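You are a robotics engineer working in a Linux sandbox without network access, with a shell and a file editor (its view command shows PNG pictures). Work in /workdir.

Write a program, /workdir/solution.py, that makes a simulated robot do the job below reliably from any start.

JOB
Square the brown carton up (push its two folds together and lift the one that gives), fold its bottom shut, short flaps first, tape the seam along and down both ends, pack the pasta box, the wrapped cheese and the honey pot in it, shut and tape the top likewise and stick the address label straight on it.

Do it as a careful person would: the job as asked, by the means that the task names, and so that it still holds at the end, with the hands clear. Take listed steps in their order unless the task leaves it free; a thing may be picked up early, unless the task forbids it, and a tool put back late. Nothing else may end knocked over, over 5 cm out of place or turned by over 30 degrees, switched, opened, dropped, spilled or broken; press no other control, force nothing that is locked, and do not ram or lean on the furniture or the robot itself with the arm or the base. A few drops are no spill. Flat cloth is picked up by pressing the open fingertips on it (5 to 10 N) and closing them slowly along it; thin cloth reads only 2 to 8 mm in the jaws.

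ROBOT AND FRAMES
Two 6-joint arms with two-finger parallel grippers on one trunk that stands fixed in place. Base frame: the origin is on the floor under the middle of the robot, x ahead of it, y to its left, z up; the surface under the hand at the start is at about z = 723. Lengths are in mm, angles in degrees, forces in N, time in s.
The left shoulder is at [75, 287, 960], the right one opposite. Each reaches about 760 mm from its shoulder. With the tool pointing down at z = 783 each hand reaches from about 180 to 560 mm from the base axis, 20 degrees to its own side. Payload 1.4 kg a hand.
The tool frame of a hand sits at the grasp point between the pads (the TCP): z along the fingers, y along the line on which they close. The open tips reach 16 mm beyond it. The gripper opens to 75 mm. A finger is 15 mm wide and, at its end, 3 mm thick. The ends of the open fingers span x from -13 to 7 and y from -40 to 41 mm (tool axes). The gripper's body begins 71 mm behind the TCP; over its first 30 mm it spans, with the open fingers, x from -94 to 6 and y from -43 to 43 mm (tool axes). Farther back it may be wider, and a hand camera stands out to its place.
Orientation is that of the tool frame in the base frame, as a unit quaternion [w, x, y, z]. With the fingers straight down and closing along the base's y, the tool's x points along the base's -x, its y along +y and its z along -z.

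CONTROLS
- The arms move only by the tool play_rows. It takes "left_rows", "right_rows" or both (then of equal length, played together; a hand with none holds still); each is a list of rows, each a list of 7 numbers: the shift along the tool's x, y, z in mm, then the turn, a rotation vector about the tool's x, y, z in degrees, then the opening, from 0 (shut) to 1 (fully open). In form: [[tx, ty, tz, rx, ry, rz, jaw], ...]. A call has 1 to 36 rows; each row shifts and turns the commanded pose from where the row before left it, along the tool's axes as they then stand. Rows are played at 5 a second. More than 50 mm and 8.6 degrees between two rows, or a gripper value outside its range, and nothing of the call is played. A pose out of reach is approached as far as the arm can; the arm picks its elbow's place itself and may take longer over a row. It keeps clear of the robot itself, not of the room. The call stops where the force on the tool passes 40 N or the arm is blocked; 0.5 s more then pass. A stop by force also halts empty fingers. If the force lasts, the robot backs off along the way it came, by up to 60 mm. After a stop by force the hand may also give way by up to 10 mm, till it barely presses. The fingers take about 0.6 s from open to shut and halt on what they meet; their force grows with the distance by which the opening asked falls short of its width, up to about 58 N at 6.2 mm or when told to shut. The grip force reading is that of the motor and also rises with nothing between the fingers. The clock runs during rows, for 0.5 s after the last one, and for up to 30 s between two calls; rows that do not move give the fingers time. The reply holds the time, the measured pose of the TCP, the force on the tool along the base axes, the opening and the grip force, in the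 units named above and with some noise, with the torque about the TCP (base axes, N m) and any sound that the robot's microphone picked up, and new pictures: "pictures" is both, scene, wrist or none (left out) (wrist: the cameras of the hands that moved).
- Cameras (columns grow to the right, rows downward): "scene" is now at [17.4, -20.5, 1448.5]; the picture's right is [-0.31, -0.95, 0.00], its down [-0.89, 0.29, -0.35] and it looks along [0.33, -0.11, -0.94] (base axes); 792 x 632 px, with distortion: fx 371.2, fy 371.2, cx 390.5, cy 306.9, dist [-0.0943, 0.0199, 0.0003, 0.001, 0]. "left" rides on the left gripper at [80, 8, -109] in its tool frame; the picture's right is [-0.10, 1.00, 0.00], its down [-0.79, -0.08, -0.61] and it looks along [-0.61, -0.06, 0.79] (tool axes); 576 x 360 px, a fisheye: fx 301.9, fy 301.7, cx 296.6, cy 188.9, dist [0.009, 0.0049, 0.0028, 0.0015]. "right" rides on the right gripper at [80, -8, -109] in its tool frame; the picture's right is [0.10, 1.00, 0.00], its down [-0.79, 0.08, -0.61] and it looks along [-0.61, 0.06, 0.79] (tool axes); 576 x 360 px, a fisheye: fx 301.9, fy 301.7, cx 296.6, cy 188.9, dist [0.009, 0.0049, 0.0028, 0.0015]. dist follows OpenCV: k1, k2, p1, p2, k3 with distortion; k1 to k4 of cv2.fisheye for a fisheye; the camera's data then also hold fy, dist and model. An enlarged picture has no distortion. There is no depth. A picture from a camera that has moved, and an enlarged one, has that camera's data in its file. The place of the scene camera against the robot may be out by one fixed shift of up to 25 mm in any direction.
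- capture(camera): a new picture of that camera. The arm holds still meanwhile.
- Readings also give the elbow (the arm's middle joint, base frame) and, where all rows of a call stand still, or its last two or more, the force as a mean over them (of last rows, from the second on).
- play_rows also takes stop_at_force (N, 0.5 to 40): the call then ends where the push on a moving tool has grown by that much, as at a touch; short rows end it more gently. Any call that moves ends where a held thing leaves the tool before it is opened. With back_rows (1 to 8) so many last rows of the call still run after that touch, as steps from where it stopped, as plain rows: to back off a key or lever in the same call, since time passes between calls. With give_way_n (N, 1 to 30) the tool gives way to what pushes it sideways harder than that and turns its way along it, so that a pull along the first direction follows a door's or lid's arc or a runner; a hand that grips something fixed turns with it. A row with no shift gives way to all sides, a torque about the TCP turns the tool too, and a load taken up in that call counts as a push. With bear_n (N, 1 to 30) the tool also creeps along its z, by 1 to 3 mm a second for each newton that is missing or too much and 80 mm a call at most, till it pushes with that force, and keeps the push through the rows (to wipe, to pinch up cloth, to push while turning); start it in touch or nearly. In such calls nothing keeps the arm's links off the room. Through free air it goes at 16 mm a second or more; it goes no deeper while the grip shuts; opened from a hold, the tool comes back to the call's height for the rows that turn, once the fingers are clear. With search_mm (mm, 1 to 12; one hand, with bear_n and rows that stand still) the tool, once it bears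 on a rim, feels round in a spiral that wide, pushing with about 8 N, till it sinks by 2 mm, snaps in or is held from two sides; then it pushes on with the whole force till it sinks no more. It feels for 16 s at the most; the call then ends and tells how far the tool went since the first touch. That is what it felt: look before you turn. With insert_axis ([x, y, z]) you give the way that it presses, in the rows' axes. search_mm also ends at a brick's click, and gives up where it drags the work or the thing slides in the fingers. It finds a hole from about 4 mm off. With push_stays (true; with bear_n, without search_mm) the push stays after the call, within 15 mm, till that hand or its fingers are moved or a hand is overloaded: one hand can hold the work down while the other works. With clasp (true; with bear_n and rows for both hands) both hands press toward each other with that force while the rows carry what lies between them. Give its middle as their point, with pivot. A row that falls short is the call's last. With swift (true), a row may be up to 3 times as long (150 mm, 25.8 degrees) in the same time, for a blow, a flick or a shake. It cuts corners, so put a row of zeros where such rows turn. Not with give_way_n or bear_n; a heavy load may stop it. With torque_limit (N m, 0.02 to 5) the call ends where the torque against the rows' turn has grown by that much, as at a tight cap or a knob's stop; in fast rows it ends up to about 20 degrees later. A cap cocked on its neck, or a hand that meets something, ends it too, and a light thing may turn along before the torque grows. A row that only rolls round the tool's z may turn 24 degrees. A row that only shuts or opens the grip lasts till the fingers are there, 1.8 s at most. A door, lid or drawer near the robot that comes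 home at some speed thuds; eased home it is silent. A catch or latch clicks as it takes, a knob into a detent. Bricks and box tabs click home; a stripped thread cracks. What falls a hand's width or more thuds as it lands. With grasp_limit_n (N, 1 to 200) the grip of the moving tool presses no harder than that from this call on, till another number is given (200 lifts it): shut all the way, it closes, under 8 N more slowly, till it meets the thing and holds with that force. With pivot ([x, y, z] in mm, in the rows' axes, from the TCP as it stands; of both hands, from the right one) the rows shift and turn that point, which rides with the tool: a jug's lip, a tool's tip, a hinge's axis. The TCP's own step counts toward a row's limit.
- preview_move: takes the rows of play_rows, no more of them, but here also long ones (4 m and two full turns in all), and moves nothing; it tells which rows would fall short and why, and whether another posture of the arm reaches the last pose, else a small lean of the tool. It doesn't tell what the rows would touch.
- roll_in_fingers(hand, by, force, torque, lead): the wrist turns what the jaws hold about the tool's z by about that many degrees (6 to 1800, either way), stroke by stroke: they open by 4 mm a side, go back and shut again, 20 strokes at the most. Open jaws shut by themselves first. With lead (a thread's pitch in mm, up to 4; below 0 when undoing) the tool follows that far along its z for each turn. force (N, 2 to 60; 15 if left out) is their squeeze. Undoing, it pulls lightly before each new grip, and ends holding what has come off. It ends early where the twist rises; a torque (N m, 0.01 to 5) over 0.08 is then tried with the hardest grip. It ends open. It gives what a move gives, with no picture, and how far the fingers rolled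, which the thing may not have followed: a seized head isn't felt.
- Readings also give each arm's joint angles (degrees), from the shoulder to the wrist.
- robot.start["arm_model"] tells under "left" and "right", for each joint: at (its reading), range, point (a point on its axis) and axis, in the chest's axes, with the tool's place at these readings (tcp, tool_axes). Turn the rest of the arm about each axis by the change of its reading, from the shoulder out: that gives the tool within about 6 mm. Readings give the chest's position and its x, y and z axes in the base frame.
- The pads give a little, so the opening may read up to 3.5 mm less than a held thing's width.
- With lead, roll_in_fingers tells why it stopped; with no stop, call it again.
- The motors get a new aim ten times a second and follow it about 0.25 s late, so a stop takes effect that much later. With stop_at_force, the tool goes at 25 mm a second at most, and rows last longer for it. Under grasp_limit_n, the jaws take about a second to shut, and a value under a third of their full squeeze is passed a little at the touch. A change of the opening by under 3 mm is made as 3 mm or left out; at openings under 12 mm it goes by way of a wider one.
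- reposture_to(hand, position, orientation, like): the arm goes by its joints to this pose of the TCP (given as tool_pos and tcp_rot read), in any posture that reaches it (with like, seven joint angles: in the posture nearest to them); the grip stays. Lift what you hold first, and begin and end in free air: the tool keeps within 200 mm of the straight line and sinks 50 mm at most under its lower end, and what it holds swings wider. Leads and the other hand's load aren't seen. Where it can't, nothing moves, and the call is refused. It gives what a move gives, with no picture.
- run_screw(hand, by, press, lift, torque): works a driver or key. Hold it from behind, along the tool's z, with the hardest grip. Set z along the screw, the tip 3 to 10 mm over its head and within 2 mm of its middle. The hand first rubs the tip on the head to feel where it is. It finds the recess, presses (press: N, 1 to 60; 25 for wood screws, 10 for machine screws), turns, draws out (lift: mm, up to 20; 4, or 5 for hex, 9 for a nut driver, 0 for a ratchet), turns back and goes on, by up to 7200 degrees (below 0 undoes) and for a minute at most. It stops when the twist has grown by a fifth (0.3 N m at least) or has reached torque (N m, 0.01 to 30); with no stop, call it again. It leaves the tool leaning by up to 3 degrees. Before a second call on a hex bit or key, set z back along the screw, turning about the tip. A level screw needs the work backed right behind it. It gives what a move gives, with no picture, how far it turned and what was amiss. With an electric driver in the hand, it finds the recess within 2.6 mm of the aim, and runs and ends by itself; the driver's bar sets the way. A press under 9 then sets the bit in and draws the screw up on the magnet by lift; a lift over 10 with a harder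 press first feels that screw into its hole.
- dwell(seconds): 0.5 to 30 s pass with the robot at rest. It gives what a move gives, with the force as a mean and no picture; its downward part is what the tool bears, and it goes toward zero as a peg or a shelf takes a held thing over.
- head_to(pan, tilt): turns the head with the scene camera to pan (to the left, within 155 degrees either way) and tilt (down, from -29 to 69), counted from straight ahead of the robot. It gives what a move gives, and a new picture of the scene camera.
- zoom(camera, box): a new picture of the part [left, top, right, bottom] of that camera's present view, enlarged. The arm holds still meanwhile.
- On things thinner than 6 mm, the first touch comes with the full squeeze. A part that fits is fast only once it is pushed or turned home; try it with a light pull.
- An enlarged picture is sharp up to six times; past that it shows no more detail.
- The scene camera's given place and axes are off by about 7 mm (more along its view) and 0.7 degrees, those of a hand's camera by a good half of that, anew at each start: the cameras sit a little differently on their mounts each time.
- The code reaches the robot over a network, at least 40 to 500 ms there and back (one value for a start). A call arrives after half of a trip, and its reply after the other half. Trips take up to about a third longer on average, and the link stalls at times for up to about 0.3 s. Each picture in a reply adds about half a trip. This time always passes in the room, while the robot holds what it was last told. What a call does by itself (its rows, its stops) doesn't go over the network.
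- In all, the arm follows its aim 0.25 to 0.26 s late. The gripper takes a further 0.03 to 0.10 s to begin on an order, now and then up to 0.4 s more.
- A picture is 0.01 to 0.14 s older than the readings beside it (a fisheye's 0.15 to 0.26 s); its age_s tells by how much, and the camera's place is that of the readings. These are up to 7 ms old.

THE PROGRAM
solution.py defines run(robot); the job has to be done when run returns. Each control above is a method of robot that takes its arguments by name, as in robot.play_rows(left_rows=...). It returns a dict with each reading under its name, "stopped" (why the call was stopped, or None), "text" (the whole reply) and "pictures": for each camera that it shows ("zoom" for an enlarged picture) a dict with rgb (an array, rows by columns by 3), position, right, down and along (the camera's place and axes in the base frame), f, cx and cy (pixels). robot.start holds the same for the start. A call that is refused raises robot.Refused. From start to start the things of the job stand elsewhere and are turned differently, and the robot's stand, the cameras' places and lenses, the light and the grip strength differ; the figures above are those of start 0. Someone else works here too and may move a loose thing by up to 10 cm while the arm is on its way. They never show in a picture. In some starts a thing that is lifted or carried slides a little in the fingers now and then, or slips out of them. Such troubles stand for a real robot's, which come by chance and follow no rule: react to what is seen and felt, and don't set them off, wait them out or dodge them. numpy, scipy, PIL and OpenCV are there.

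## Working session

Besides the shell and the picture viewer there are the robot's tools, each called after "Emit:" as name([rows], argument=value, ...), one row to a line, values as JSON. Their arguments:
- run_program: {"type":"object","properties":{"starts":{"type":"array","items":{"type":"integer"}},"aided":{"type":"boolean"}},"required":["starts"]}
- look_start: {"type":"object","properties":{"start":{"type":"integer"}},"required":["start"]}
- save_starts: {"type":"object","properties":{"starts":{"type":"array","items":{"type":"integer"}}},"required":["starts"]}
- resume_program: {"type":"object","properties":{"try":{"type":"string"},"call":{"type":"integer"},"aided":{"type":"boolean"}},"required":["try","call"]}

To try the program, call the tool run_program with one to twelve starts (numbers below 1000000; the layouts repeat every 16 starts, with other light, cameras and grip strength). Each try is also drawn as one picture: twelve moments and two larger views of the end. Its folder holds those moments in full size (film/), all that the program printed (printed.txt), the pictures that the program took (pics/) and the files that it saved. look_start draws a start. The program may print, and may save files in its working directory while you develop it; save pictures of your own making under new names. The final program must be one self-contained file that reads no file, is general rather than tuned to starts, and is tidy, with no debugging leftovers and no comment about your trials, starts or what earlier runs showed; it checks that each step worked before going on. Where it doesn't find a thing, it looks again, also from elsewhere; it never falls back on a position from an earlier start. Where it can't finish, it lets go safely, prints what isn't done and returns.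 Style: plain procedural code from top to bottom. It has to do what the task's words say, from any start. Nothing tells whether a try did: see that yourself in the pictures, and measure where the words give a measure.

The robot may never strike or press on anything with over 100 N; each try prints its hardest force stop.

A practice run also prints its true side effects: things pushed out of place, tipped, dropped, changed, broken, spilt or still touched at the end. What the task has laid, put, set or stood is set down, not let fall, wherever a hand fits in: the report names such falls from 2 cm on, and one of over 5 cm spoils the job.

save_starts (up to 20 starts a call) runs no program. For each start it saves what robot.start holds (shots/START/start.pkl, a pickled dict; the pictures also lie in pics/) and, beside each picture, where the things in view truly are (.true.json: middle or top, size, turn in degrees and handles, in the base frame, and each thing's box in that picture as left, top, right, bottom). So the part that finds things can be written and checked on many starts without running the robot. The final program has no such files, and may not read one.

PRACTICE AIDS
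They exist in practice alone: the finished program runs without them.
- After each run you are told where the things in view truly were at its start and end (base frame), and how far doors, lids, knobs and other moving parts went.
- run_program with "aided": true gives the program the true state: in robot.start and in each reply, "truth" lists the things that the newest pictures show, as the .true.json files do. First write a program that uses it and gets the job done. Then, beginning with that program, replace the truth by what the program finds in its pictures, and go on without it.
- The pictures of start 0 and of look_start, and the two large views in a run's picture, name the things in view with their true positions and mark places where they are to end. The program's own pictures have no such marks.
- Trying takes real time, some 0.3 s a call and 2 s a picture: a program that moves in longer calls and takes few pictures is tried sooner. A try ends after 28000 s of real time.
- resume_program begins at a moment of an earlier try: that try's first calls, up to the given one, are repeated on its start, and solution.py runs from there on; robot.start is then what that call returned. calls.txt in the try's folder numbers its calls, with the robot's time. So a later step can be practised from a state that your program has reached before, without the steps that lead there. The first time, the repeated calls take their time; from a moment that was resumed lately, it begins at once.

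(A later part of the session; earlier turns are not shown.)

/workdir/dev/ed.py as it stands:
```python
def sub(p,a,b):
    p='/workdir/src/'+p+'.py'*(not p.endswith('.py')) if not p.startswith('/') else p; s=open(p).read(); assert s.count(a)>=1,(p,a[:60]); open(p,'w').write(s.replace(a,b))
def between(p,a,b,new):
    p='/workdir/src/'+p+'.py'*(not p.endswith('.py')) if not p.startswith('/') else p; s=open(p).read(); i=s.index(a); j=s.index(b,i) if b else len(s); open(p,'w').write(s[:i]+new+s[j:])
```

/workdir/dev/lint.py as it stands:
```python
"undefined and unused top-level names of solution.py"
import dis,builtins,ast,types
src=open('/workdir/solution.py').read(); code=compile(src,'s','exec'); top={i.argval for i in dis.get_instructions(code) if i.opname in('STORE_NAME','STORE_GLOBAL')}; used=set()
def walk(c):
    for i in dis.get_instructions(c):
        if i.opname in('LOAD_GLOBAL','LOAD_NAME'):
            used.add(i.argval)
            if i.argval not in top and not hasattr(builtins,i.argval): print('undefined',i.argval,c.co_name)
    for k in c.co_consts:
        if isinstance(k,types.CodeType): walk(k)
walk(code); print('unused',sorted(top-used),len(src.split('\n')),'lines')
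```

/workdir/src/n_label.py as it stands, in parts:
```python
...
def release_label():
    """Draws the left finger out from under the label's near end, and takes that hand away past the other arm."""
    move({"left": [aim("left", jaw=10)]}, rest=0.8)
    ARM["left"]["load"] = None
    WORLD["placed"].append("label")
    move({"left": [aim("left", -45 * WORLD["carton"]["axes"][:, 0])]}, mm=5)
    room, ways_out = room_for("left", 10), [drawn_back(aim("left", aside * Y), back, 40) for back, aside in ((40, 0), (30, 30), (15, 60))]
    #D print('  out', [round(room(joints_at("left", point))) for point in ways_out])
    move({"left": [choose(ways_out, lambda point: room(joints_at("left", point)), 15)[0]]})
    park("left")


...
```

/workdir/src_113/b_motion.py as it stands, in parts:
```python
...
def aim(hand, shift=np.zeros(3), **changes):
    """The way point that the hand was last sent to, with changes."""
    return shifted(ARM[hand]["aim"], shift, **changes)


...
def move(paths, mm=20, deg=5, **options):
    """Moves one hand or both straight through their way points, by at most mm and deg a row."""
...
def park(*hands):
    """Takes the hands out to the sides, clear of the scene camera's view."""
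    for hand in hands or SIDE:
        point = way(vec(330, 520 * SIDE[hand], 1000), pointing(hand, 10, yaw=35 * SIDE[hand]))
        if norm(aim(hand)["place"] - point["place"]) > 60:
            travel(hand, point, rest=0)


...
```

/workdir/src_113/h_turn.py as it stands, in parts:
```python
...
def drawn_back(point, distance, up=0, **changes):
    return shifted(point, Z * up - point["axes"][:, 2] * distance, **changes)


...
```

```bash
cd /workdir && python3 - <<'E'
exec(open('dev/ed.py').read())
between('n_label','    room, ways_out =','    park("left")','''    move({"left": [drawn_back(aim("left", 60 * Y), 15, 40)]})
''')
sub('n_label','and takes that hand away past the other arm.','and takes that hand away to its side.')
E
sed -n '/def release_label/,/def smooth/p' src/n_label.py; cat src/l_pack.py src/k_flip.py src/m_top.py
```

```text
def release_label():
    """Draws the left finger out from under the label's near end, and takes that hand away to its side."""
    move({"left": [aim("left", jaw=10)]}, rest=0.8)
    ARM["left"]["load"] = None
    WORLD["placed"].append("label")
    move({"left": [aim("left", -45 * WORLD["carton"]["axes"][:, 0])]}, mm=5)
    move({"left": [drawn_back(aim("left", 60 * Y), 15, 40)]})
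    park("left")


def smooth_label():
# ---------------------------------------------------------------- packing

FLOOR = 10 - HEIGHT / 2 - BOARD / 2
# For each of the goods: its hand, its size, its weight, how hard and how far below its top it is gripped,
# the hand's pitches, its place in the carton (along and across), and the roll that keeps the hand off the wall there.
GOODS = {"pasta box": {"hand": "left", "size": vec(110, 52, 60), "weight": 2.0, "grip": 14, "depth": 8, "pitches": (12, 18, 6, 0), "slot": (24, -34), "roll": 12},
         "wrapped cheese": {"hand": "left", "size": vec(100, 50, 40), "weight": 1.5, "grip": 6, "depth": 7, "pitches": (10, 5, 0, -5), "slot": (-2, 20), "roll": 0},
         "honey pot": {"hand": "right", "size": vec(52, 52, 63), "weight": 1.5, "grip": 15, "depth": 16, "pitches": (46, 40), "slot": (86, 22), "roll": 0}}


def spread_flaps():
    """Bends the long flaps outward, out of the hands' way."""
    def finger(hand, side, angle):
        axes = pointing(hand, 15, np.interp(angle, (-60, 0), (14, 8)), 0, yaw_of(carton))
        return flap_way(carton, side, angle, 62, axes, np.interp(angle, (-30, 0), (4, 0)), sense=-1)

    sides = {"left": LEFT, "right": RIGHT}
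    for _ in range(3):
        carton = WORLD["carton"]
        for hand, side in sides.items():
            travel(hand, shifted(finger(hand, side, 17), 50 * Z), rest=0)
        check_place()
        settle(*SIDE, within=3)
        move({hand: [finger(hand, side, angle) for angle in (17, 0, -15, -30, -45, -58)] for hand, side in sides.items()}, mm=12)
        #D tell('spread', off('left'), off('right'))
        wait(10)
        move({hand: [shifted(finger(hand, side, angle), up * Z, push=0 * Z) for angle, up in ((-40, 0), (-10, 5), (-10, 60))]
              for hand, side in sides.items()}, mm=15)
        if look_at_carton({**carton, "upper": vec(0, 0, -30, -30)}, flaps=(4, 4, 15, 15))["upper"][2:].max() < -20:
            return
    raise Trouble("the long flaps do not stay apart")


def grasp_way(name, thing, yaw, pitch, roll):
    goods = GOODS[name]
    return way(thing["place"] + Z * (goods["size"][2] - goods["depth"]), pointing(goods["hand"], pitch, roll, 0, yaw), JAW_SPAN, TCP)


def best_grasp(name, thing):
    """The heading, pitch and roll that give the hand most room at a thing."""
    hand, (length, width, _) = GOODS[name]["hand"], GOODS[name]["size"]
    yaws = thing["yaw"] + vec(-180, 0, 180) if length > width else np.arange(-105, 46, 15)
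    solids = surroundings(but=name) + carton_solids()
    choices = [(yaw, pitch, roll) for roll in (0, 8, -8, 16, -16, 24, -24) for pitch in GOODS[name]["pitches"] for yaw in sorted(yaws, key=abs)]
    return choose(choices, lambda c: ease(hand, [drawn_back(grasp_way(name, thing, *c), *back) for back in ((0, 0), (65, 15))], solids) - abs(c[2]) / 8, 5)


def nudge_clear(name, thing, worth):
    """Pushes a thing along the table, if that gives the hand more room at it; tells whether it did."""
    hand, size = GOODS[name]["hand"], GOODS[name]["size"]
    solids = surroundings(but=name) + carton_solids()

    def ways(face, distance, spin, pitch):
        ahead, back = turn(Z * (thing["yaw"] + 90 * face)) @ X, size[face % 2] / 2
        axes = pointing(hand, pitch, yaw=wrapped(heading(ahead) + spin))
        return [way(thing["place"] + ahead * (along - back) + Z * up, axes, 0)
                for along, up in ((-28, 100), (-28, 16), (distance - 8, 16), (distance - 28, 24), (distance - 28, 100))]

    def gain(push):
        shift = turn(Z * (thing["yaw"] + 90 * push[0])) @ X * push[1]
        points = placed(name, thing["place"] + shift, thing["axes"])[0]
        if gap_to_solids(np.column_stack([points, np.zeros(len(points))]), solids) < 5 or points[:, 0].min() < WORLD["mat"][0] - 180:
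            return -np.inf
        return min(best_grasp(name, {**thing, "place": thing["place"] + shift})[1], 2 + stance_for(push)[1]) - worth

    def stance_for(push):
        return choose(list(itertools.product((90, -90, 0, 180), (0, 15, -15))), lambda stance: ease(hand, ways(*push, *stance), solids), 4)

    push, value = choose([(face, distance) for distance in (35, 60, 90) for face in range(4)], gain, 5 - worth)
    #D print('  nudge', push, value)
    if value < 3:
        return False
    path = ways(*push, *stance_for(push)[0])
    travel(hand, path[0], rest=1.2)
    if confirmed(hand, name):
        settle(hand, within=2)
        move({hand: path[1:]}, mm=9)
    return True


def close_on(name, grasp, slack):
    """Closes the fingers on one of the goods; gives it as it lies between them, or nothing if it is not caught."""
    hand, over = GOODS[name]["hand"], drawn_back(grasp, 65, 15)
    travel(hand, over, rest=1.2)
    thing = confirmed(hand, name)
    if not thing:
        return None
    grasp = shifted(grasp, thing["place"] - WORLD["things"][name]["place"])
    move({hand: [drawn_back(grasp, 25, 12)]}, mm=12, rest=0.4)
    settle(hand, within=1.5)
    if confirmed(hand, name):
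        move({hand: [grasp]}, mm=8, rest=0.4)
        #D print('  down', off(hand))
        if lag(hand)[2] < 6 and norm(lag(hand)) < 11:
            settle(hand, within=2)
            move({hand: [aim(hand, jaw=0)]}, grasp_limit_n=GOODS[name]["grip"], rest=1.2)
        #D tell('grip', read_gap(hand), off(hand), LINK['reading'][hand + '_finger_force'])
        if abs(read_gap(hand) - GOODS[name]["size"][1] + 1) < slack:
            return thing
        WORLD["fallen"].add(name)
        move({hand: [aim(hand, jaw=JAW_SPAN)]}, rest=0.8)
    move({hand: [over]}, mm=12)
    return None


def lift(name, foot, own, home):
    """Notes the pose that one of the goods has in the hand, and where it can be set down; then lifts it."""
    hand, (length, _, height) = GOODS[name]["hand"], GOODS[name]["size"]
    balls = np.array([(x, 0, z, 27) for x in np.linspace(-1, 1, 4) * (length / 2 - 22) for z in (22, height - 22)])
    ARM[hand]["load"] = {"name": name, "weight": GOODS[name]["weight"], "middle": foot + own @ Z * height / 2,
                         "balls": carried(balls, foot, own), "pose": (foot, own)}
    WORLD["homes"][name] = {**WORLD["things"].pop(name), **home}
    lifts = [[aim(hand, aside + up * Z) for up in (8, 45, 80)] for aside in (0 * X, -15 * X, 15 * X, -15 * Y, 15 * Y)]
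    move({hand: [aim(hand, 8 * Z)] + choose(lifts, lambda path: ease(hand, path, surroundings()), 3)[0]}, mm=10, rest=0.4)


def raise_pot(name, pot):
    """Stands the lying pot up: the hand takes it pitched one way, and sets it down pitched the other way."""
    def grasp(place, pitch, yaw):
        return way(place, pointing(hand, pitch, yaw=yaw), JAW_SPAN, TCP)

    def worth(point):
        return ease(hand, [point, drawn_back(point, 65, 15)], surroundings(but=name) + carton_solids())

    hand, spot = GOODS[name]["hand"], vec(*WORLD["homes"].get(name, pot)["place"][:2], TABLE_Z)
    takes = {pitch: grasp(pot["place"] + pot["axes"] @ vec(8, 0, 29), pitch, pot["yaw"] + 180 * (pitch > 0))
             for pitch in (46, -35, 35, -25, 25, -17, -10)}
    pitch = choose(takes, lambda pitch: worth(takes[pitch]), 3)[0]
    down = choose([grasp(spot + 42 * Z, np.clip(pitch - 90 * np.sign(pitch), -42, 56), yaw) for yaw in range(-180, 180, 20)], worth, 15)[0]
    #D print('  upright', pot['yaw'], pitch, worth(takes[pitch]), worth(down))
    pot = close_on(name, takes[pitch], 5)
    if pot:
        foot = takes[pitch]["axes"].T @ (pot["place"] + pot["axes"] @ vec(-31.5, 0, 26) - where(hand, TCP))
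        own = takes[pitch]["axes"].T @ pot["axes"] @ turn(Y * 90)
        axes = down["axes"] @ own
        lift(name, foot, own, {"place": spot + 22 * norm(axes[2, :2]) * Z, "axes": axes, "solids": placed(name, spot, np.eye(3))[2]})
        put_back(hand)
    WORLD["fallen"].add(name)


def pick_up(name):
    """Takes one of the goods from the table; tells whether it is in the hand."""
    hand, thing = GOODS[name]["hand"], find_thing(name)
    if thing["shape"] != name:
        raise_pot(name, thing)
        return False
    (yaw, pitch, roll), worth = best_grasp(name, thing)
    #D print('  grasp', name, yaw, pitch, roll, worth)
    if worth < 2 and nudge_clear(name, thing, worth):
        return False
    if worth < -4:
        raise Trouble(f"the fingers find no room at the {name}")
    thing = close_on(name, grasp_way(name, thing, yaw, pitch, roll), 5 + abs(roll) / 3)
    if thing:
        own = pointing(hand, pitch).T
        lift(name, own @ (turn(-Z * yaw) @ (thing["place"] - where(hand, TCP)) * (1, 0, 1)), own, {"axes": turn(Z * yaw)})
        ARM[hand]["load"]["up"] = own @ Z
        #D held(name, 'lifted')
    return bool(thing)


def slot_way(name, up=0, back=0):
    """The hand with one of the goods over its place on the carton's floor. The thing may tilt a little for the hand's sake."""
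    goods, carton = GOODS[name], WORLD["carton"]
    foot, own = ARM[goods["hand"]]["load"]["pose"]
    pitch, aloft = np.clip(goods["pitches"][0] - np.degrees(np.arcsin(own[2, 0])), -8, 8), np.interp(up, (70, 185), (0, 14))
    tilt = turn(-X * SIDE[goods["hand"]] * (goods["roll"] + aloft)) @ turn(-Y * (pitch + aloft / 2))
    place = vec(*goods["slot"], FLOOR) + vec(-back, 0, up + np.abs(tilt[2, :2]) @ goods["size"][:2] / 2)
    return way(carton["middle"] + carton["axes"] @ place, carton["axes"] @ tilt @ own.T, 0, foot)


def put_in(name):
    hand, back = GOODS[name]["hand"], max(GOODS[name]["slot"][0] - 60, 0)
    travel(hand, slot_way(name, 185, back))
    track_carton(WORLD["carton"])
    #D held(name, 'aloft')
    path = [slot_way(name, 185, back), slot_way(name, 100, back), slot_way(name, 70)]
    move({hand: path[1:]}, mm=14, rest=0.4)
    settle(hand, within=1.5)
    #D held(name, 'over')
    move({hand: [slot_way(name, 12)]}, mm=9, rest=0.4)
    #D held(name, 'near')
    if norm(lag(hand)) < 6:
        settle(hand, within=2.5)
    move({hand: [slot_way(name, -1)]}, mm=4, rest=0.4)
    ARM[hand]["load"], jaw = None, GOODS[name]["size"][1] + 9
    move({hand: [aim(hand)]}, rest=0.2)
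    #D tell('low', off(hand), force(hand), read_gap(hand), in_carton(name))
    move({hand: [aim(hand, jaw=jaw)]}, rest=0.8)
    move({hand: [{**point, "jaw": jaw} for point in path[::-1]]}, mm=14)


def seen_inside(name):
    """One of the goods as it lies in the carton, or nothing if it isn't seen near its place there."""
    carton = look_at_carton(flaps=(4, 4, 6, 6))
    slot = carton["middle"] + carton["axes"] @ vec(*GOODS[name]["slot"], FLOOR)
    yaws = yaw_of(carton) + np.arange(-18, 19, 6) if len(ZONES[name][2]) > 1 else [0]
    thing = locate(scene_picture(slot + 50 * Z, 140), name, slot, 36, yaws, 4, slot[2], boards(carton).values())
    #D print('  inside', name, (thing['place'] - carton['middle']) @ carton['axes'], thing['yaw'] - yaw_of(carton), '%.2f %.2f' % (thing['share'], thing['colour']), thing['count'], in_carton(name)); shot('in', slot, 170)
    return thing if likeness(thing) > 0.5 else None


def push_to_wall(pasta):
    """Slides the pasta box against the right wall, which leaves room for the fingers beside it."""
    carton = WORLD["carton"]
    along, across, _ = (pasta["place"] - carton["middle"]) @ carton["axes"]

    def finger(across, up, newtons=0):
        place = carton["middle"] + carton["axes"] @ vec(np.clip(along, 12, 32), across, FLOOR + up)
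        return way(place, pointing("left", 12, 14, 0, yaw_of(carton)), 0, vec(-1, -3, 16), -newtons * carton["axes"][:, 1])

    travel("left", finger(across + 44, 190))
    move({"left": [finger(across + 44, 18)]}, mm=16, rest=0.4)
    move({"left": [finger(-27, 18, 2)]}, mm=6, rest=0.4)
    #D tell('pushed', off('left'), in_carton('pasta box'))
    move({"left": [finger(-8, 25), finger(0, 190)]}, mm=16)


def pack_one(name):
    thing = seen_inside(name) if name in WORLD["fallen"] else None
    for _ in range(6):
        if not thing and pick_up(name):
            put_in(name)
            thing = seen_inside(name)
        if thing:
            return thing
    raise Trouble(f"the {name} does not get into the carton")


def pack():
    if WORLD["carton"]["upper"][2:].max() > -20:
        spread_flaps()
    for name in GOODS:
        if name not in WORLD["placed"]:
            thing = pack_one(name)
            WORLD["placed"].append(name)
            if name == "pasta box":
                push_to_wall(thing)
# ---------------------------------------------------------------- turning the carton over

def fork_ways(grip, yaw, pitch, squeeze=0, out=0):
    """Both open hands on the carton's long walls, each with the tip of its outer finger; grip lies between these tips."""
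    ways = {}
    for hand, s in SIDE.items():
        outward, axes = s * turn(Z * yaw) @ Y, turn(Z * yaw) @ turn(-Y * pitch) @ pointing(hand, 0, 30)
        ways[hand] = way(grip + outward * ((WIDTH + BOARD) / 2 + out), axes, JAW_SPAN, vec(0, s * JAW_SPAN / 2, 16), -squeeze * outward)
    return ways


def move_forks(*steps, **options):
    move({hand: [fork_ways(*step)[hand] for step in steps] for hand in SIDE}, **options)


def stand_on_end(carton):
    """Lifts the carton by its near end, so that it swings down between the fingertips, and sets it on its far end."""
    yaw, seam = yaw_of(carton), carton["axes"][:, 0]
    grip = carton["middle"] - 95 * seam
    end = moved(carton, vec(510, np.clip(grip[1], -20, 40)), turn(Y * 90) @ turn(-Z * yaw))
    down = end["middle"] + 95 * Z
    for hand, point in fork_ways(grip - 30 * seam + 95 * Z, yaw, 45, 0, 45).items():
        travel(hand, point, rest=0)
    check_place()
    move_forks((grip - 15 * seam + 30 * Z, yaw, 58, 0, 26), (grip, yaw, 62, 0, 22), (grip, yaw, 62, 0, 8), mm=14, rest=0.6)
    settle(*SIDE, within=2)
    move_forks((grip, yaw, 62, 12), mm=6, rest=0.4)
    #D tell('fork', off('left'), off('right'))
    arc = [down + vec(reach - 131, 0, np.sqrt(255 ** 2 - reach ** 2) - 219) for reach in (15, 50, 80, 105, 131)]
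    move_forks((arc[0] + 18 * Z, yaw, 45, 12), (arc[0] + 18 * Z, 0, 12, 12), mm=10, deg=3, rest=0.6)
    #D tell('air', off('left'), off('right'))
    move_forks(*[(place, 0, 15, 12) for place in arc], mm=7, rest=0.4)
    #D tell('down', off('left'), off('right'))
    move_forks((down, 0, 15), (down, 0, 15, 0, 20), mm=6)
    move_forks((down + vec(-15, 0, 55), 0, 23, 0, 25), (down + vec(-80, 0, 75), 0, 25, 0, 110))
    return end


def set_upright(place, yaw, leeway=1.0):
    """Brings the carton, however it lies, to stand at a place with its open end up and its seam at a heading."""
    for _ in range(8):
        carton = WORLD["carton"]
        if is_lying(carton):
            stand_on_far_end(place, yaw)
        elif is_shut(carton):
            look_at_carton(stand_on_end(carton), flaps=1, or_else=[carton], anyhow=True)
        elif norm((carton["middle"] - place)[:2]) > 12 * leeway or abs(yaw_of(carton) - yaw) > 3.5 * leeway:
            swing_round(place, yaw)
            leeway *= 1.25
        else:
            return
    raise Trouble("the carton does not get to its place")


def taping_spot():
    """The place and heading at which the carton is shut: there the arm can hold the tape gun nearly upright at its far end."""
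    x, y, _ = WORLD["mat"]
    place = vec(np.clip(x - 88, 406, 422), np.clip(y + 45, -25, 30), 0)
    return place, 13.5 + place[1] / 12


def stand_up():
    """Stands the carton up, bottom uppermost, with a short flap toward each hand."""
    x, y, _ = WORLD["mat"]
    set_upright(vec(np.clip(x - 50, 420, 440), np.clip(0, y - 80, y + 80), 0), 90, 3.5)


def turn_over():
    """Turns the carton from its open flaps onto its taped bottom, by way of its far end."""
    set_upright(*taping_spot())
# ---------------------------------------------------------------- shutting the top

def fold_near_flap():
    """The near flap has room in front of the goods to be folded far in, so that it stays down."""
    def finger(hand, side, angle):
        radius = np.interp(angle, (-20, 25, 60, 120, 150), (64, 58, 60, 58, 54))
        axes = pointing(hand, np.interp(angle, (110, 155), (14, 8)), 8, 0, yaw_of(WORLD["carton"]))
        return flap_way(WORLD["carton"], side, angle, radius, axes, np.interp(angle, (-10, 40), (0, 4)))

    for _ in range(3):
        before = WORLD["carton"]["upper"]
        crease({"right": NEAR}, finger, 158, 22)
        if look_at_carton({**WORLD["carton"], "upper": vec(before[FAR], 90, *before[2:])}, flaps=(5, 35, 6, 6))["upper"][NEAR] > 82:
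            return
    raise Trouble("the near flap does not stay down")


def top_finger(hand, side, angle):
    if side != FAR:
        return long_finger(hand, side, angle)
    axes = pointing(hand, np.interp(angle, (-10, 90), (42, 18)), np.interp(angle, (20, 80), (22, 10)), 0, yaw_of(WORLD["carton"]))
    return flap_way(WORLD["carton"], side, angle, np.interp(angle, (-20, 40), (70, 58)), axes, np.interp(angle, (-10, 40), (0, 4)), -33)


def fold_top():
    """The goods keep the far flap from being folded far in, so one hand holds it down till a long flap lies on it."""
    if WORLD["carton"]["upper"][NEAR] < 82:
        fold_near_flap()
    for _ in range(3):
        reach_flaps({"right": FAR, "left": LEFT}, top_finger)
        fold_flaps({"right": FAR}, top_finger, 96)
        wait(8)
        fold_flaps({"left": LEFT}, top_finger, 90)
        move({"right": [aim("right", 25 * Z, push=0 * Z), shifted(top_finger("right", FAR, 30), 60 * Z - 50 * X, push=0 * Z)]}, mm=15)
        crease({"right": RIGHT}, top_finger, 90, 18)
        leave_flaps({"left": LEFT}, top_finger)
        if look_at_carton({**WORLD["carton"], "upper": vec(88, 92, 52, 52)}, flaps=(8, 3, 22, 22))["upper"][2:].min() > 42:
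            return
    raise Trouble("the top flaps do not fold")
```

```bash
cd /workdir && cat src/j_tape.py
```

```text
# ---------------------------------------------------------------- taping

GUN_BALLS = np.array([(x, 0, 29, 19) for x in (-48, -16, 16, 48)] + [(80, -5, 29, 25), (200, -18, 29, 32), (226, -26, 29, 28)]
                     + [(*ROLL + 30 * vec(cos(a), sin(a), 0), 31) for a in range(0, 360, 60)], float)
NEAR_END, WALL_REACH, PLATE_SLANT = -(LENGTH + BOARD) / 2, (LENGTH + BOARD) / 2 + ROLLER_RADIUS, 8
HUB = np.array([(ROLL[0], y, 57) for y in (4, 8, 12, 16)])


def hold_gun(place, axes):
    """Notes the pose that the tape gun has in the right hand."""
    ARM["right"]["load"] = {"name": "tape gun", "weight": 4.5, "middle": place + axes @ vec(95, 12, 29),
                            "balls": carried(GUN_BALLS, place, axes), "pose": (place, axes)}


def hub_tilt(least, most):
    """The gun's tilt about the line of the jaws, from where the hand's camera sees the roll's hub between the fingers.

    The hub is a band that is redder than the roll on either side of it, and lighter than the roll's flank.
    """
    picture, (place, axes), (origin, own) = hand_picture("right"), pose_of("right"), WORLD["grasp"]["pose"]
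    tilts = np.arange(least - 5, most + 7.5, 0.25)
    points = np.array([place + (origin + HUB @ own.T) @ (axes @ turn(Y * tilt)).T for tilt in tilts])
    red, light = (np.convolve(mean_seen(pixel_values(picture, (picture["light"] @ colour)[None], 0, points), 0), np.hanning(13) / 6, "same")
                  for colour in (vec(1, -2, 1), np.ones(3) / 3))
    band = (red - np.maximum(np.roll(red, 13), np.roll(red, -13)) + 0.3 * np.minimum(light - np.roll(light, -22), 0.6))[20:-30]
    #D save('inhand', picture, points[20 + band.argmax()]); print('  inhand', tilts[20 + band.argmax()] + 0.01, '%.2f' % band.max(), read_gap('right'), true_grasp())
    return tilts[20 + band.argmax()] if band.max() > 0.1 else None


def check_gun():
    """Allows for how the gun has slid in the fingers: it turns nose down at first, and then sinks toward their tips.

    Once the handle has partly left the pads, the jaws close a little more.
    """
    if read_gap("right") < 12:
        raise Slip("the tape gun has slipped out of the fingers")
    grasp = WORLD["grasp"]
    narrower = read_gap("right") < grasp["gap"] - 0.25
    tilt = hub_tilt(grasp["tilt"] - 4, grasp["tilt"] + (36 if narrower else 12))
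    slide = 0 if tilt is None else tilt - grasp["tilt"]
    origin, own = (turn(Y * min(slide, 10)) @ part for part in grasp["pose"])
    hold_gun(origin - own[:, 2] * 89 * sin(max(slide - 10, 0)), own)
    if slide > 10 or narrower and (tilt is None or abs(slide) > 3):
        raise Trouble("the tape gun has slid too far in the fingers")


def handle_way(gun):
    """The grasp at the front of the handle; close to the robot the hand stands more upright."""
    return choose([way(gun["place"] + gun["axes"] @ vec(along, 0, 26), pointing("right", pitch, yaw=gun["yaw"]), 55, TCP)
                   for along, pitch in ((40, 30), (42, 26), (44, 22), (45, 18))], lambda grasp: ease("right", [grasp]), 0.5)[0]


def take_gun():
    for _ in range(4):
        gun = find_thing("tape gun")
        travel("right", shifted(handle_way(gun), 65 * Z), rest=1.2)
        gun = confirmed("right", "tape gun")
        if not gun:
            continue
        grasp = handle_way(gun)
        move({"right": [shifted(grasp, 40 * Z), grasp]}, mm=12, rest=0.6)
        settle("right", within=1.5)
        move({"right": [aim("right", jaw=0)]}, grasp_limit_n=200, rest=0.8)
        if abs(read_gap("right") - 22) < 5:
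            place, axes = pose_of("right")
            hold_gun(axes.T @ (gun["place"] - place), axes.T @ gun["axes"])
            found = WORLD["things"].pop("tape gun")
            if norm(found["place"] - WORLD["homes"].setdefault("tape gun", found)["place"]) > 28 and "tape gun" not in WORLD["fallen"]:
                WORLD["homes"]["tape gun"] = found
            WORLD["grasp"] = {"pose": ARM["right"]["load"]["pose"], "gap": read_gap("right")}
            WORLD["grasp"]["tilt"] = hub_tilt(-2, 7) or 2
            move({"right": [aim("right", 10 * Z), above(aim("right"), 130)]}, mm=10, rest=1.2)
            return check_gun()
        move({"right": [aim("right", jaw=60)]}, rest=0.6)
        move({"right": [aim("right", 90 * Z)]})
    raise Trouble("the tape gun is not caught")


def on_top(carton, along, aside=0, up=0):
    return carton["middle"] + carton["axes"] @ vec(along, aside, HEIGHT / 2 + BOARD / 2 + up)


def roller_way(carton, along, up, lean, ahead=0, down=0):
    """The gun with its roller in the plane of the seam, leaning from upright, and pressing ahead and down."""
    seam, across, _ = carton["axes"].T
    gun = np.column_stack([seam * sin(lean) - Z * cos(lean), seam * cos(lean) + Z * sin(lean), -across])
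    origin, own = ARM["right"]["load"]["pose"]
    return way(on_top(carton, along, WORLD["steer"], up), gun @ own.T, 0, origin + own @ ROLLER, seam * ahead - Z * down)


def least_lean(carton, along, up, ahead=0, down=0):
    """How nearly upright the arm can hold the gun there."""
    return choose(range(18, 49, 2), lambda lean: ease("right", [roller_way(carton, along, up, lean, ahead, down)]), 1)[0]


def roller_at(carton):
    """Where the roller is: along the seam, beside it and above the top."""
    return (where("right", aim("right")["at"]) - on_top(carton, 0)) @ carton["axes"]


def roll_to(carton, along, lean, **others):
    """Rolls the gun along the top, and steers against what it has strayed from the seam."""
    move({"right": [roller_way(carton, along, ROLLER_RADIUS, lean, 0, 8)], **others}, mm=5, deg=3)
    WORLD["steer"] = np.clip(WORLD["steer"] - 0.6 * roller_at(carton)[1], -20, 20)
    #D roller('roll', along, lean)


def heard(sound):
    return sum(sound in one for one in LINK["heard"])


def hold_flaps(carton):
    """Presses both long flaps down with the open left fingers, near the carton's near end."""
    def ways(along, pitch):
        return [way(on_top(carton, along, 0, up), pointing("left", pitch, roll, 0, yaw_of(carton)), jaw, vec(7, 0, 16), -newtons * Z)
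                for up, roll, jaw, newtons in ((75, 16, JAW_SPAN, 0), (22, 3, JAW_SPAN, 6), (6, 0, 44, 8), (0, 0, 44, 18))]

    path = ways(*choose([(along, pitch) for along in (-95, -80, -65) for pitch in (30, 22, 38)], lambda c: ease("left", ways(*c)), 4)[0])
    travel("left", path[0])
    settle("left", within=2)
    move({"left": path[1:]}, mm=7, rest=0.4)
    #D tell('hold', off('left'), force('left'), read_gap('left'))


def start_tape(carton):
    """Presses the tape's end low on the far wall, with the gun as upright as the arm reaches, and rolls up to the edge."""
    def upright(out, up, newtons=0):
        return roller_way(carton, WALL_REACH + out, up, least_lean(carton, WALL_REACH + out, up, -newtons), -newtons)

    WORLD["steer"], hold = 0, aim("left")
    travel("right", roller_way(carton, 70, 75, 40), rest=0)
    move({"right": [upright(14, 30)]}, mm=14, deg=4, rest=0.6)
    for newtons, WORLD["steer"] in ((11, 0), (14, 0), (13, 8), (13, -8)):
        check_gun()
        before = heard("rip")
        deepest = min(42, ROLLER_RADIUS / np.tan(np.radians(least_lean(carton, WALL_REACH, -30, -newtons) - PLATE_SLANT)))
        move({"right": [upright(14, 0), upright(12, -deepest)]}, mm=8, deg=3, rest=0.6)
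        settle("right", within=2)
        braced = {**hold, "push": hold["push"] + 0.7 * newtons * carton["axes"][:, 0]}
        for up, part in zip(np.linspace(-deepest, -4, 5), (1, 1, 1, 0.85, 0.7)):
            move({"left": [braced], "right": [upright(0, up, part * newtons)]}, mm=4, deg=3, rest=0.2)
            #D roller('wall', newtons, up, least_lean(carton, WALL_REACH, up, -newtons))
            if roller_at(carton)[2] > -8:
                break
        if heard("rip") > before:
            return
        move({"left": [hold] * 2, "right": [upright(10, -4), upright(14, 30)]}, mm=6)
    raise Trouble("the tape does not take on the carton's end")


def climb_edge(carton):
    """Rolls up over the far edge, and bears down only when the roller is over it."""
    lean, hold = least_lean(carton, WALL_REACH, 12), aim("left")
    for up in (14, 20, 26, 32):
        move({"right": [roller_way(carton, WALL_REACH - 4, up - 4, lean, -5), roller_way(carton, 108, up, lean)]}, mm=4, deg=3, rest=0.4)
        #D roller('edge', up)
        if roller_at(carton)[0] < 118:
            return move({"left": [{**hold, "push": hold["push"] * Z}], "right": [roller_way(carton, 100, ROLLER_RADIUS, lean, 0, 8)]}, mm=4)
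    raise Trouble("the roller does not get over the carton's edge")


def push_under_roller(carton):
    """The left fingertips push the carton ahead under the roller, to where the gun can get down its near end."""
    seam, across, _ = carton["axes"].T
    depth = min(75, on_top(carton, 0)[2] - MAT_Z - 55)
    start = way(on_top(carton, -LENGTH / 2 - BOARD / 2, 0, -depth), pointing("left", 30, 0, -90, yaw_of(carton)), 0)
    travel("left", shifted(start, -16 * seam))
    roll_to(carton, 30, least_lean(carton, 30, ROLLER_RADIUS, 0, 8))
    settle("left", within=2)
    move({"left": [start, shifted(start, push=5 * seam)]}, mm=6)
    ahead = choose([moved(carton, carton["middle"] + seam * (x - carton["middle"][0]) / seam[0], np.eye(3)) for x in (515, 525)],
                   lambda there: ease("right", [roller_way(there, -WALL_REACH, -56, 57, 12)]), 0)[0]
    roll_to(ahead, 0, least_lean(ahead, 0, ROLLER_RADIUS, 0, 8), left=[aim("left", ahead["middle"] - carton["middle"], push=8 * seam + Z)])
    WORLD["carton"] = moved(carton, ahead["middle"] + seam * (seam @ lag("left")), np.eye(3))
    #D print('  pushed', off('left'), force('left'))
    move({"left": [aim("left", -20 * seam, push=0 * Z), aim("left", 60 * Z + 130 * across - 40 * seam, push=0 * Z)]}, mm=15)
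    park("left")
    return track_carton(WORLD["carton"])


def hold_top(carton):
    """Holds the carton down with the left fingers, behind the roller and in line with its push."""
    def pressing(along, pitch, spin):
        return way(on_top(carton, along, 6), pointing("left", pitch, 35, spin, yaw_of(carton)), 0, TIP, -12 * Z)

    room = room_for("left", 0)
    choice, value = choose([(along, pitch, spin) for along in (10, 25, 40) for pitch in (25, 15, 35) for spin in (-45, -70)],
                           lambda c: room(joints_at("left", shifted(pressing(*c), 35 * Z))), 25)
    hold = pressing(*choice)
    travel("left", shifted(hold, 40 * Z, push=0 * Z))
    settle("left", within=2)
    move({"left": [shifted(hold, 3 * Z, push=0 * Z), hold]}, mm=6)
    #D print('  hold top', choice, value, off('left'), force('left'))


def roll_on(carton, along, goal, step):
    """Rolls on, step by step, till the roller has truly come to the goal; gives where it was sent for that."""
    while roller_at(carton)[0] > goal and along > goal - 30:
        along -= step
        roll_to(carton, along, 55)
    return along


def end_tape(carton, along):
    """Rolls off the near edge and down the wall, and tilts the gun till it cuts."""
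    for along in np.arange(roll_on(carton, along, -105, 6) - 7, -165, -5):
        move({"right": [roller_way(carton, along, ROLLER_RADIUS, 55, 0, 4)]}, mm=3, rest=0.2)
        #D roller('corner', along)
        if roller_at(carton)[2] < -6:
            break
    move({"right": [roller_way(carton, -WALL_REACH - 4, -18, 57)]}, mm=4)
    cuts, hold = heard("snap"), aim("left")
    braced = {**hold, "push": hold["push"] - 9 * carton["axes"][:, 0]}
    for up in (-20, -32, -44, -56):
        move({"left": [braced], "right": [roller_way(carton, -WALL_REACH, up, 57, 12)]}, mm=4, rest=0.2)
        #D roller('wall', up)
    for lean in (44, 38, 32, 26):
        move({"right": [roller_way(carton, -WALL_REACH, -58, lean, 10)]}, mm=4, deg=2, rest=0.4)
        #D roller('cut', lean)
        if heard("snap") > cuts:
            break
    move({"left": [hold] * 2, "right": [roller_way(carton, -WALL_REACH - 16, up, 42) for up in (-50, 0)]}, mm=10, deg=4)
    move({"right": [roller_way(carton, -WALL_REACH - 10, 45, 40)]}, mm=15)
    move({"left": [aim("left", 45 * Z, push=0 * Z)]}, mm=12)


def finish_strip(carton, start):
    """Rolls on from a place on the seam to low on the near end."""
    for along in np.arange(-60, start - 10, 35)[::-1]:
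        roll_to(carton, along, np.interp(along, (-60, -25), (52, 44)))
    along, WORLD["laid"] = roll_on(carton, -60, -85, 14), -70
    hold_top(carton)
    check_gun()
    end_tape(track_carton(carton), along)
    WORLD["laid"] = -LENGTH / 2


def lay_strip():
    """Lays one strip from low on the far end over the seam to low on the near end."""
    WORLD["laid"] = np.inf
    hold_flaps(look_at_carton(flaps=(2, 2, 8, 8)))
    carton = track_carton({**WORLD["carton"], "upper": SHUT})
    start_tape(carton)
    climb_edge(carton)
    for along in (78, 55):
        roll_to(carton, along, least_lean(carton, along, ROLLER_RADIUS, 0, 8))
    WORLD["laid"] = 45
    move({"left": [aim("left", 16 * Z, push=0 * Z), aim("left", 22 * Z - 45 * carton["axes"][:, 0], push=0 * Z)]}, mm=12)
    finish_strip(push_under_roller(carton), 0)


def patch_strip(start):
    """Lays a second strip from a place on the seam on."""
    carton, WORLD["steer"] = look_at_carton(flaps=0), 0
    too_near = carton["middle"][0] < 490
    start = max(start, 70) if too_near else start
    travel("right", roller_way(carton, start, 60, 46))
    check_gun()
    move({"right": [roller_way(carton, start, ROLLER_RADIUS + 10, 46)]}, mm=10, rest=0.4)
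    settle("right", within=2)
    move({"right": [roller_way(carton, start, ROLLER_RADIUS, 46, 0, 13)]}, mm=4, rest=0.6)
    if too_near:
        roll_to(carton, 45, 36)
        carton, start = push_under_roller(carton), 0
    finish_strip(carton, start)


def first_bare_spot(carton):
    """How far along the seam the tape is first missing, on the top or down the near end; nothing if it is whole.

    The tape is redder than the card or, where it mirrors the mat, lighter.
    """
    picture = scene_picture(on_top(carton, 0, 0, -20), 190)

    def contrast(along, up):
        rows = [[np.array([on_top(carton, along, s * aside, up) for aside in row]) for row in ((7, 12, 17), (35, 45, 55))] for s in (-1, 1)]
        return max(min(colour_contrast(picture, vec(*colour), *row) for row in rows) for colour in ((1, 0, -1), (1, 0, 0)))

    spots = [(along, 0) for along in range(110, -111, -10)] + [(NEAR_END, -depth) for depth in range(10, 36, 5)]
    #D save('tape', picture); print('  tape', *['%.0f' % (100 * contrast(*spot)) for spot in spots[:23:2] + [(-124, -depth) for depth in range(10, 100, 8)]])
    return next((along for along, up in spots if contrast(along, up) < 0.04), None)


def tape_seam():
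    """Tapes the folded flaps down, and mends the strip till it is whole."""
    mended = None
    for _ in range(4):
        bare = first_bare_spot(WORLD["carton"]) if is_shut(WORLD["carton"]) else LENGTH
        if bare == mended == NEAR_END:
            return print("The tape was laid down the near end twice, but cannot be seen there.")
        if bare is None and "tape gun" not in WORLD["fallen"]:
            return
        take_gun()
        if bare is not None and bare > 70:
            lay_strip()
        elif bare is not None:
            patch_strip(max(bare + 40, -40))
        park("left")
        put_back("right")
        look_at_top()
        mended = bare
    raise Trouble("the tape has not taken all along")
```

```bash
cd /workdir && python3 dev/mk.py final && python3 dev/lint.py | tail -12 | cut -c1-170; wc -l solution.py; grep -c "#D" solution.py; rm -rf src_117; cp -r src src_117
```

```text
unused ['__doc__', 'run'] 2592 lines
2591 solution.py
0
```

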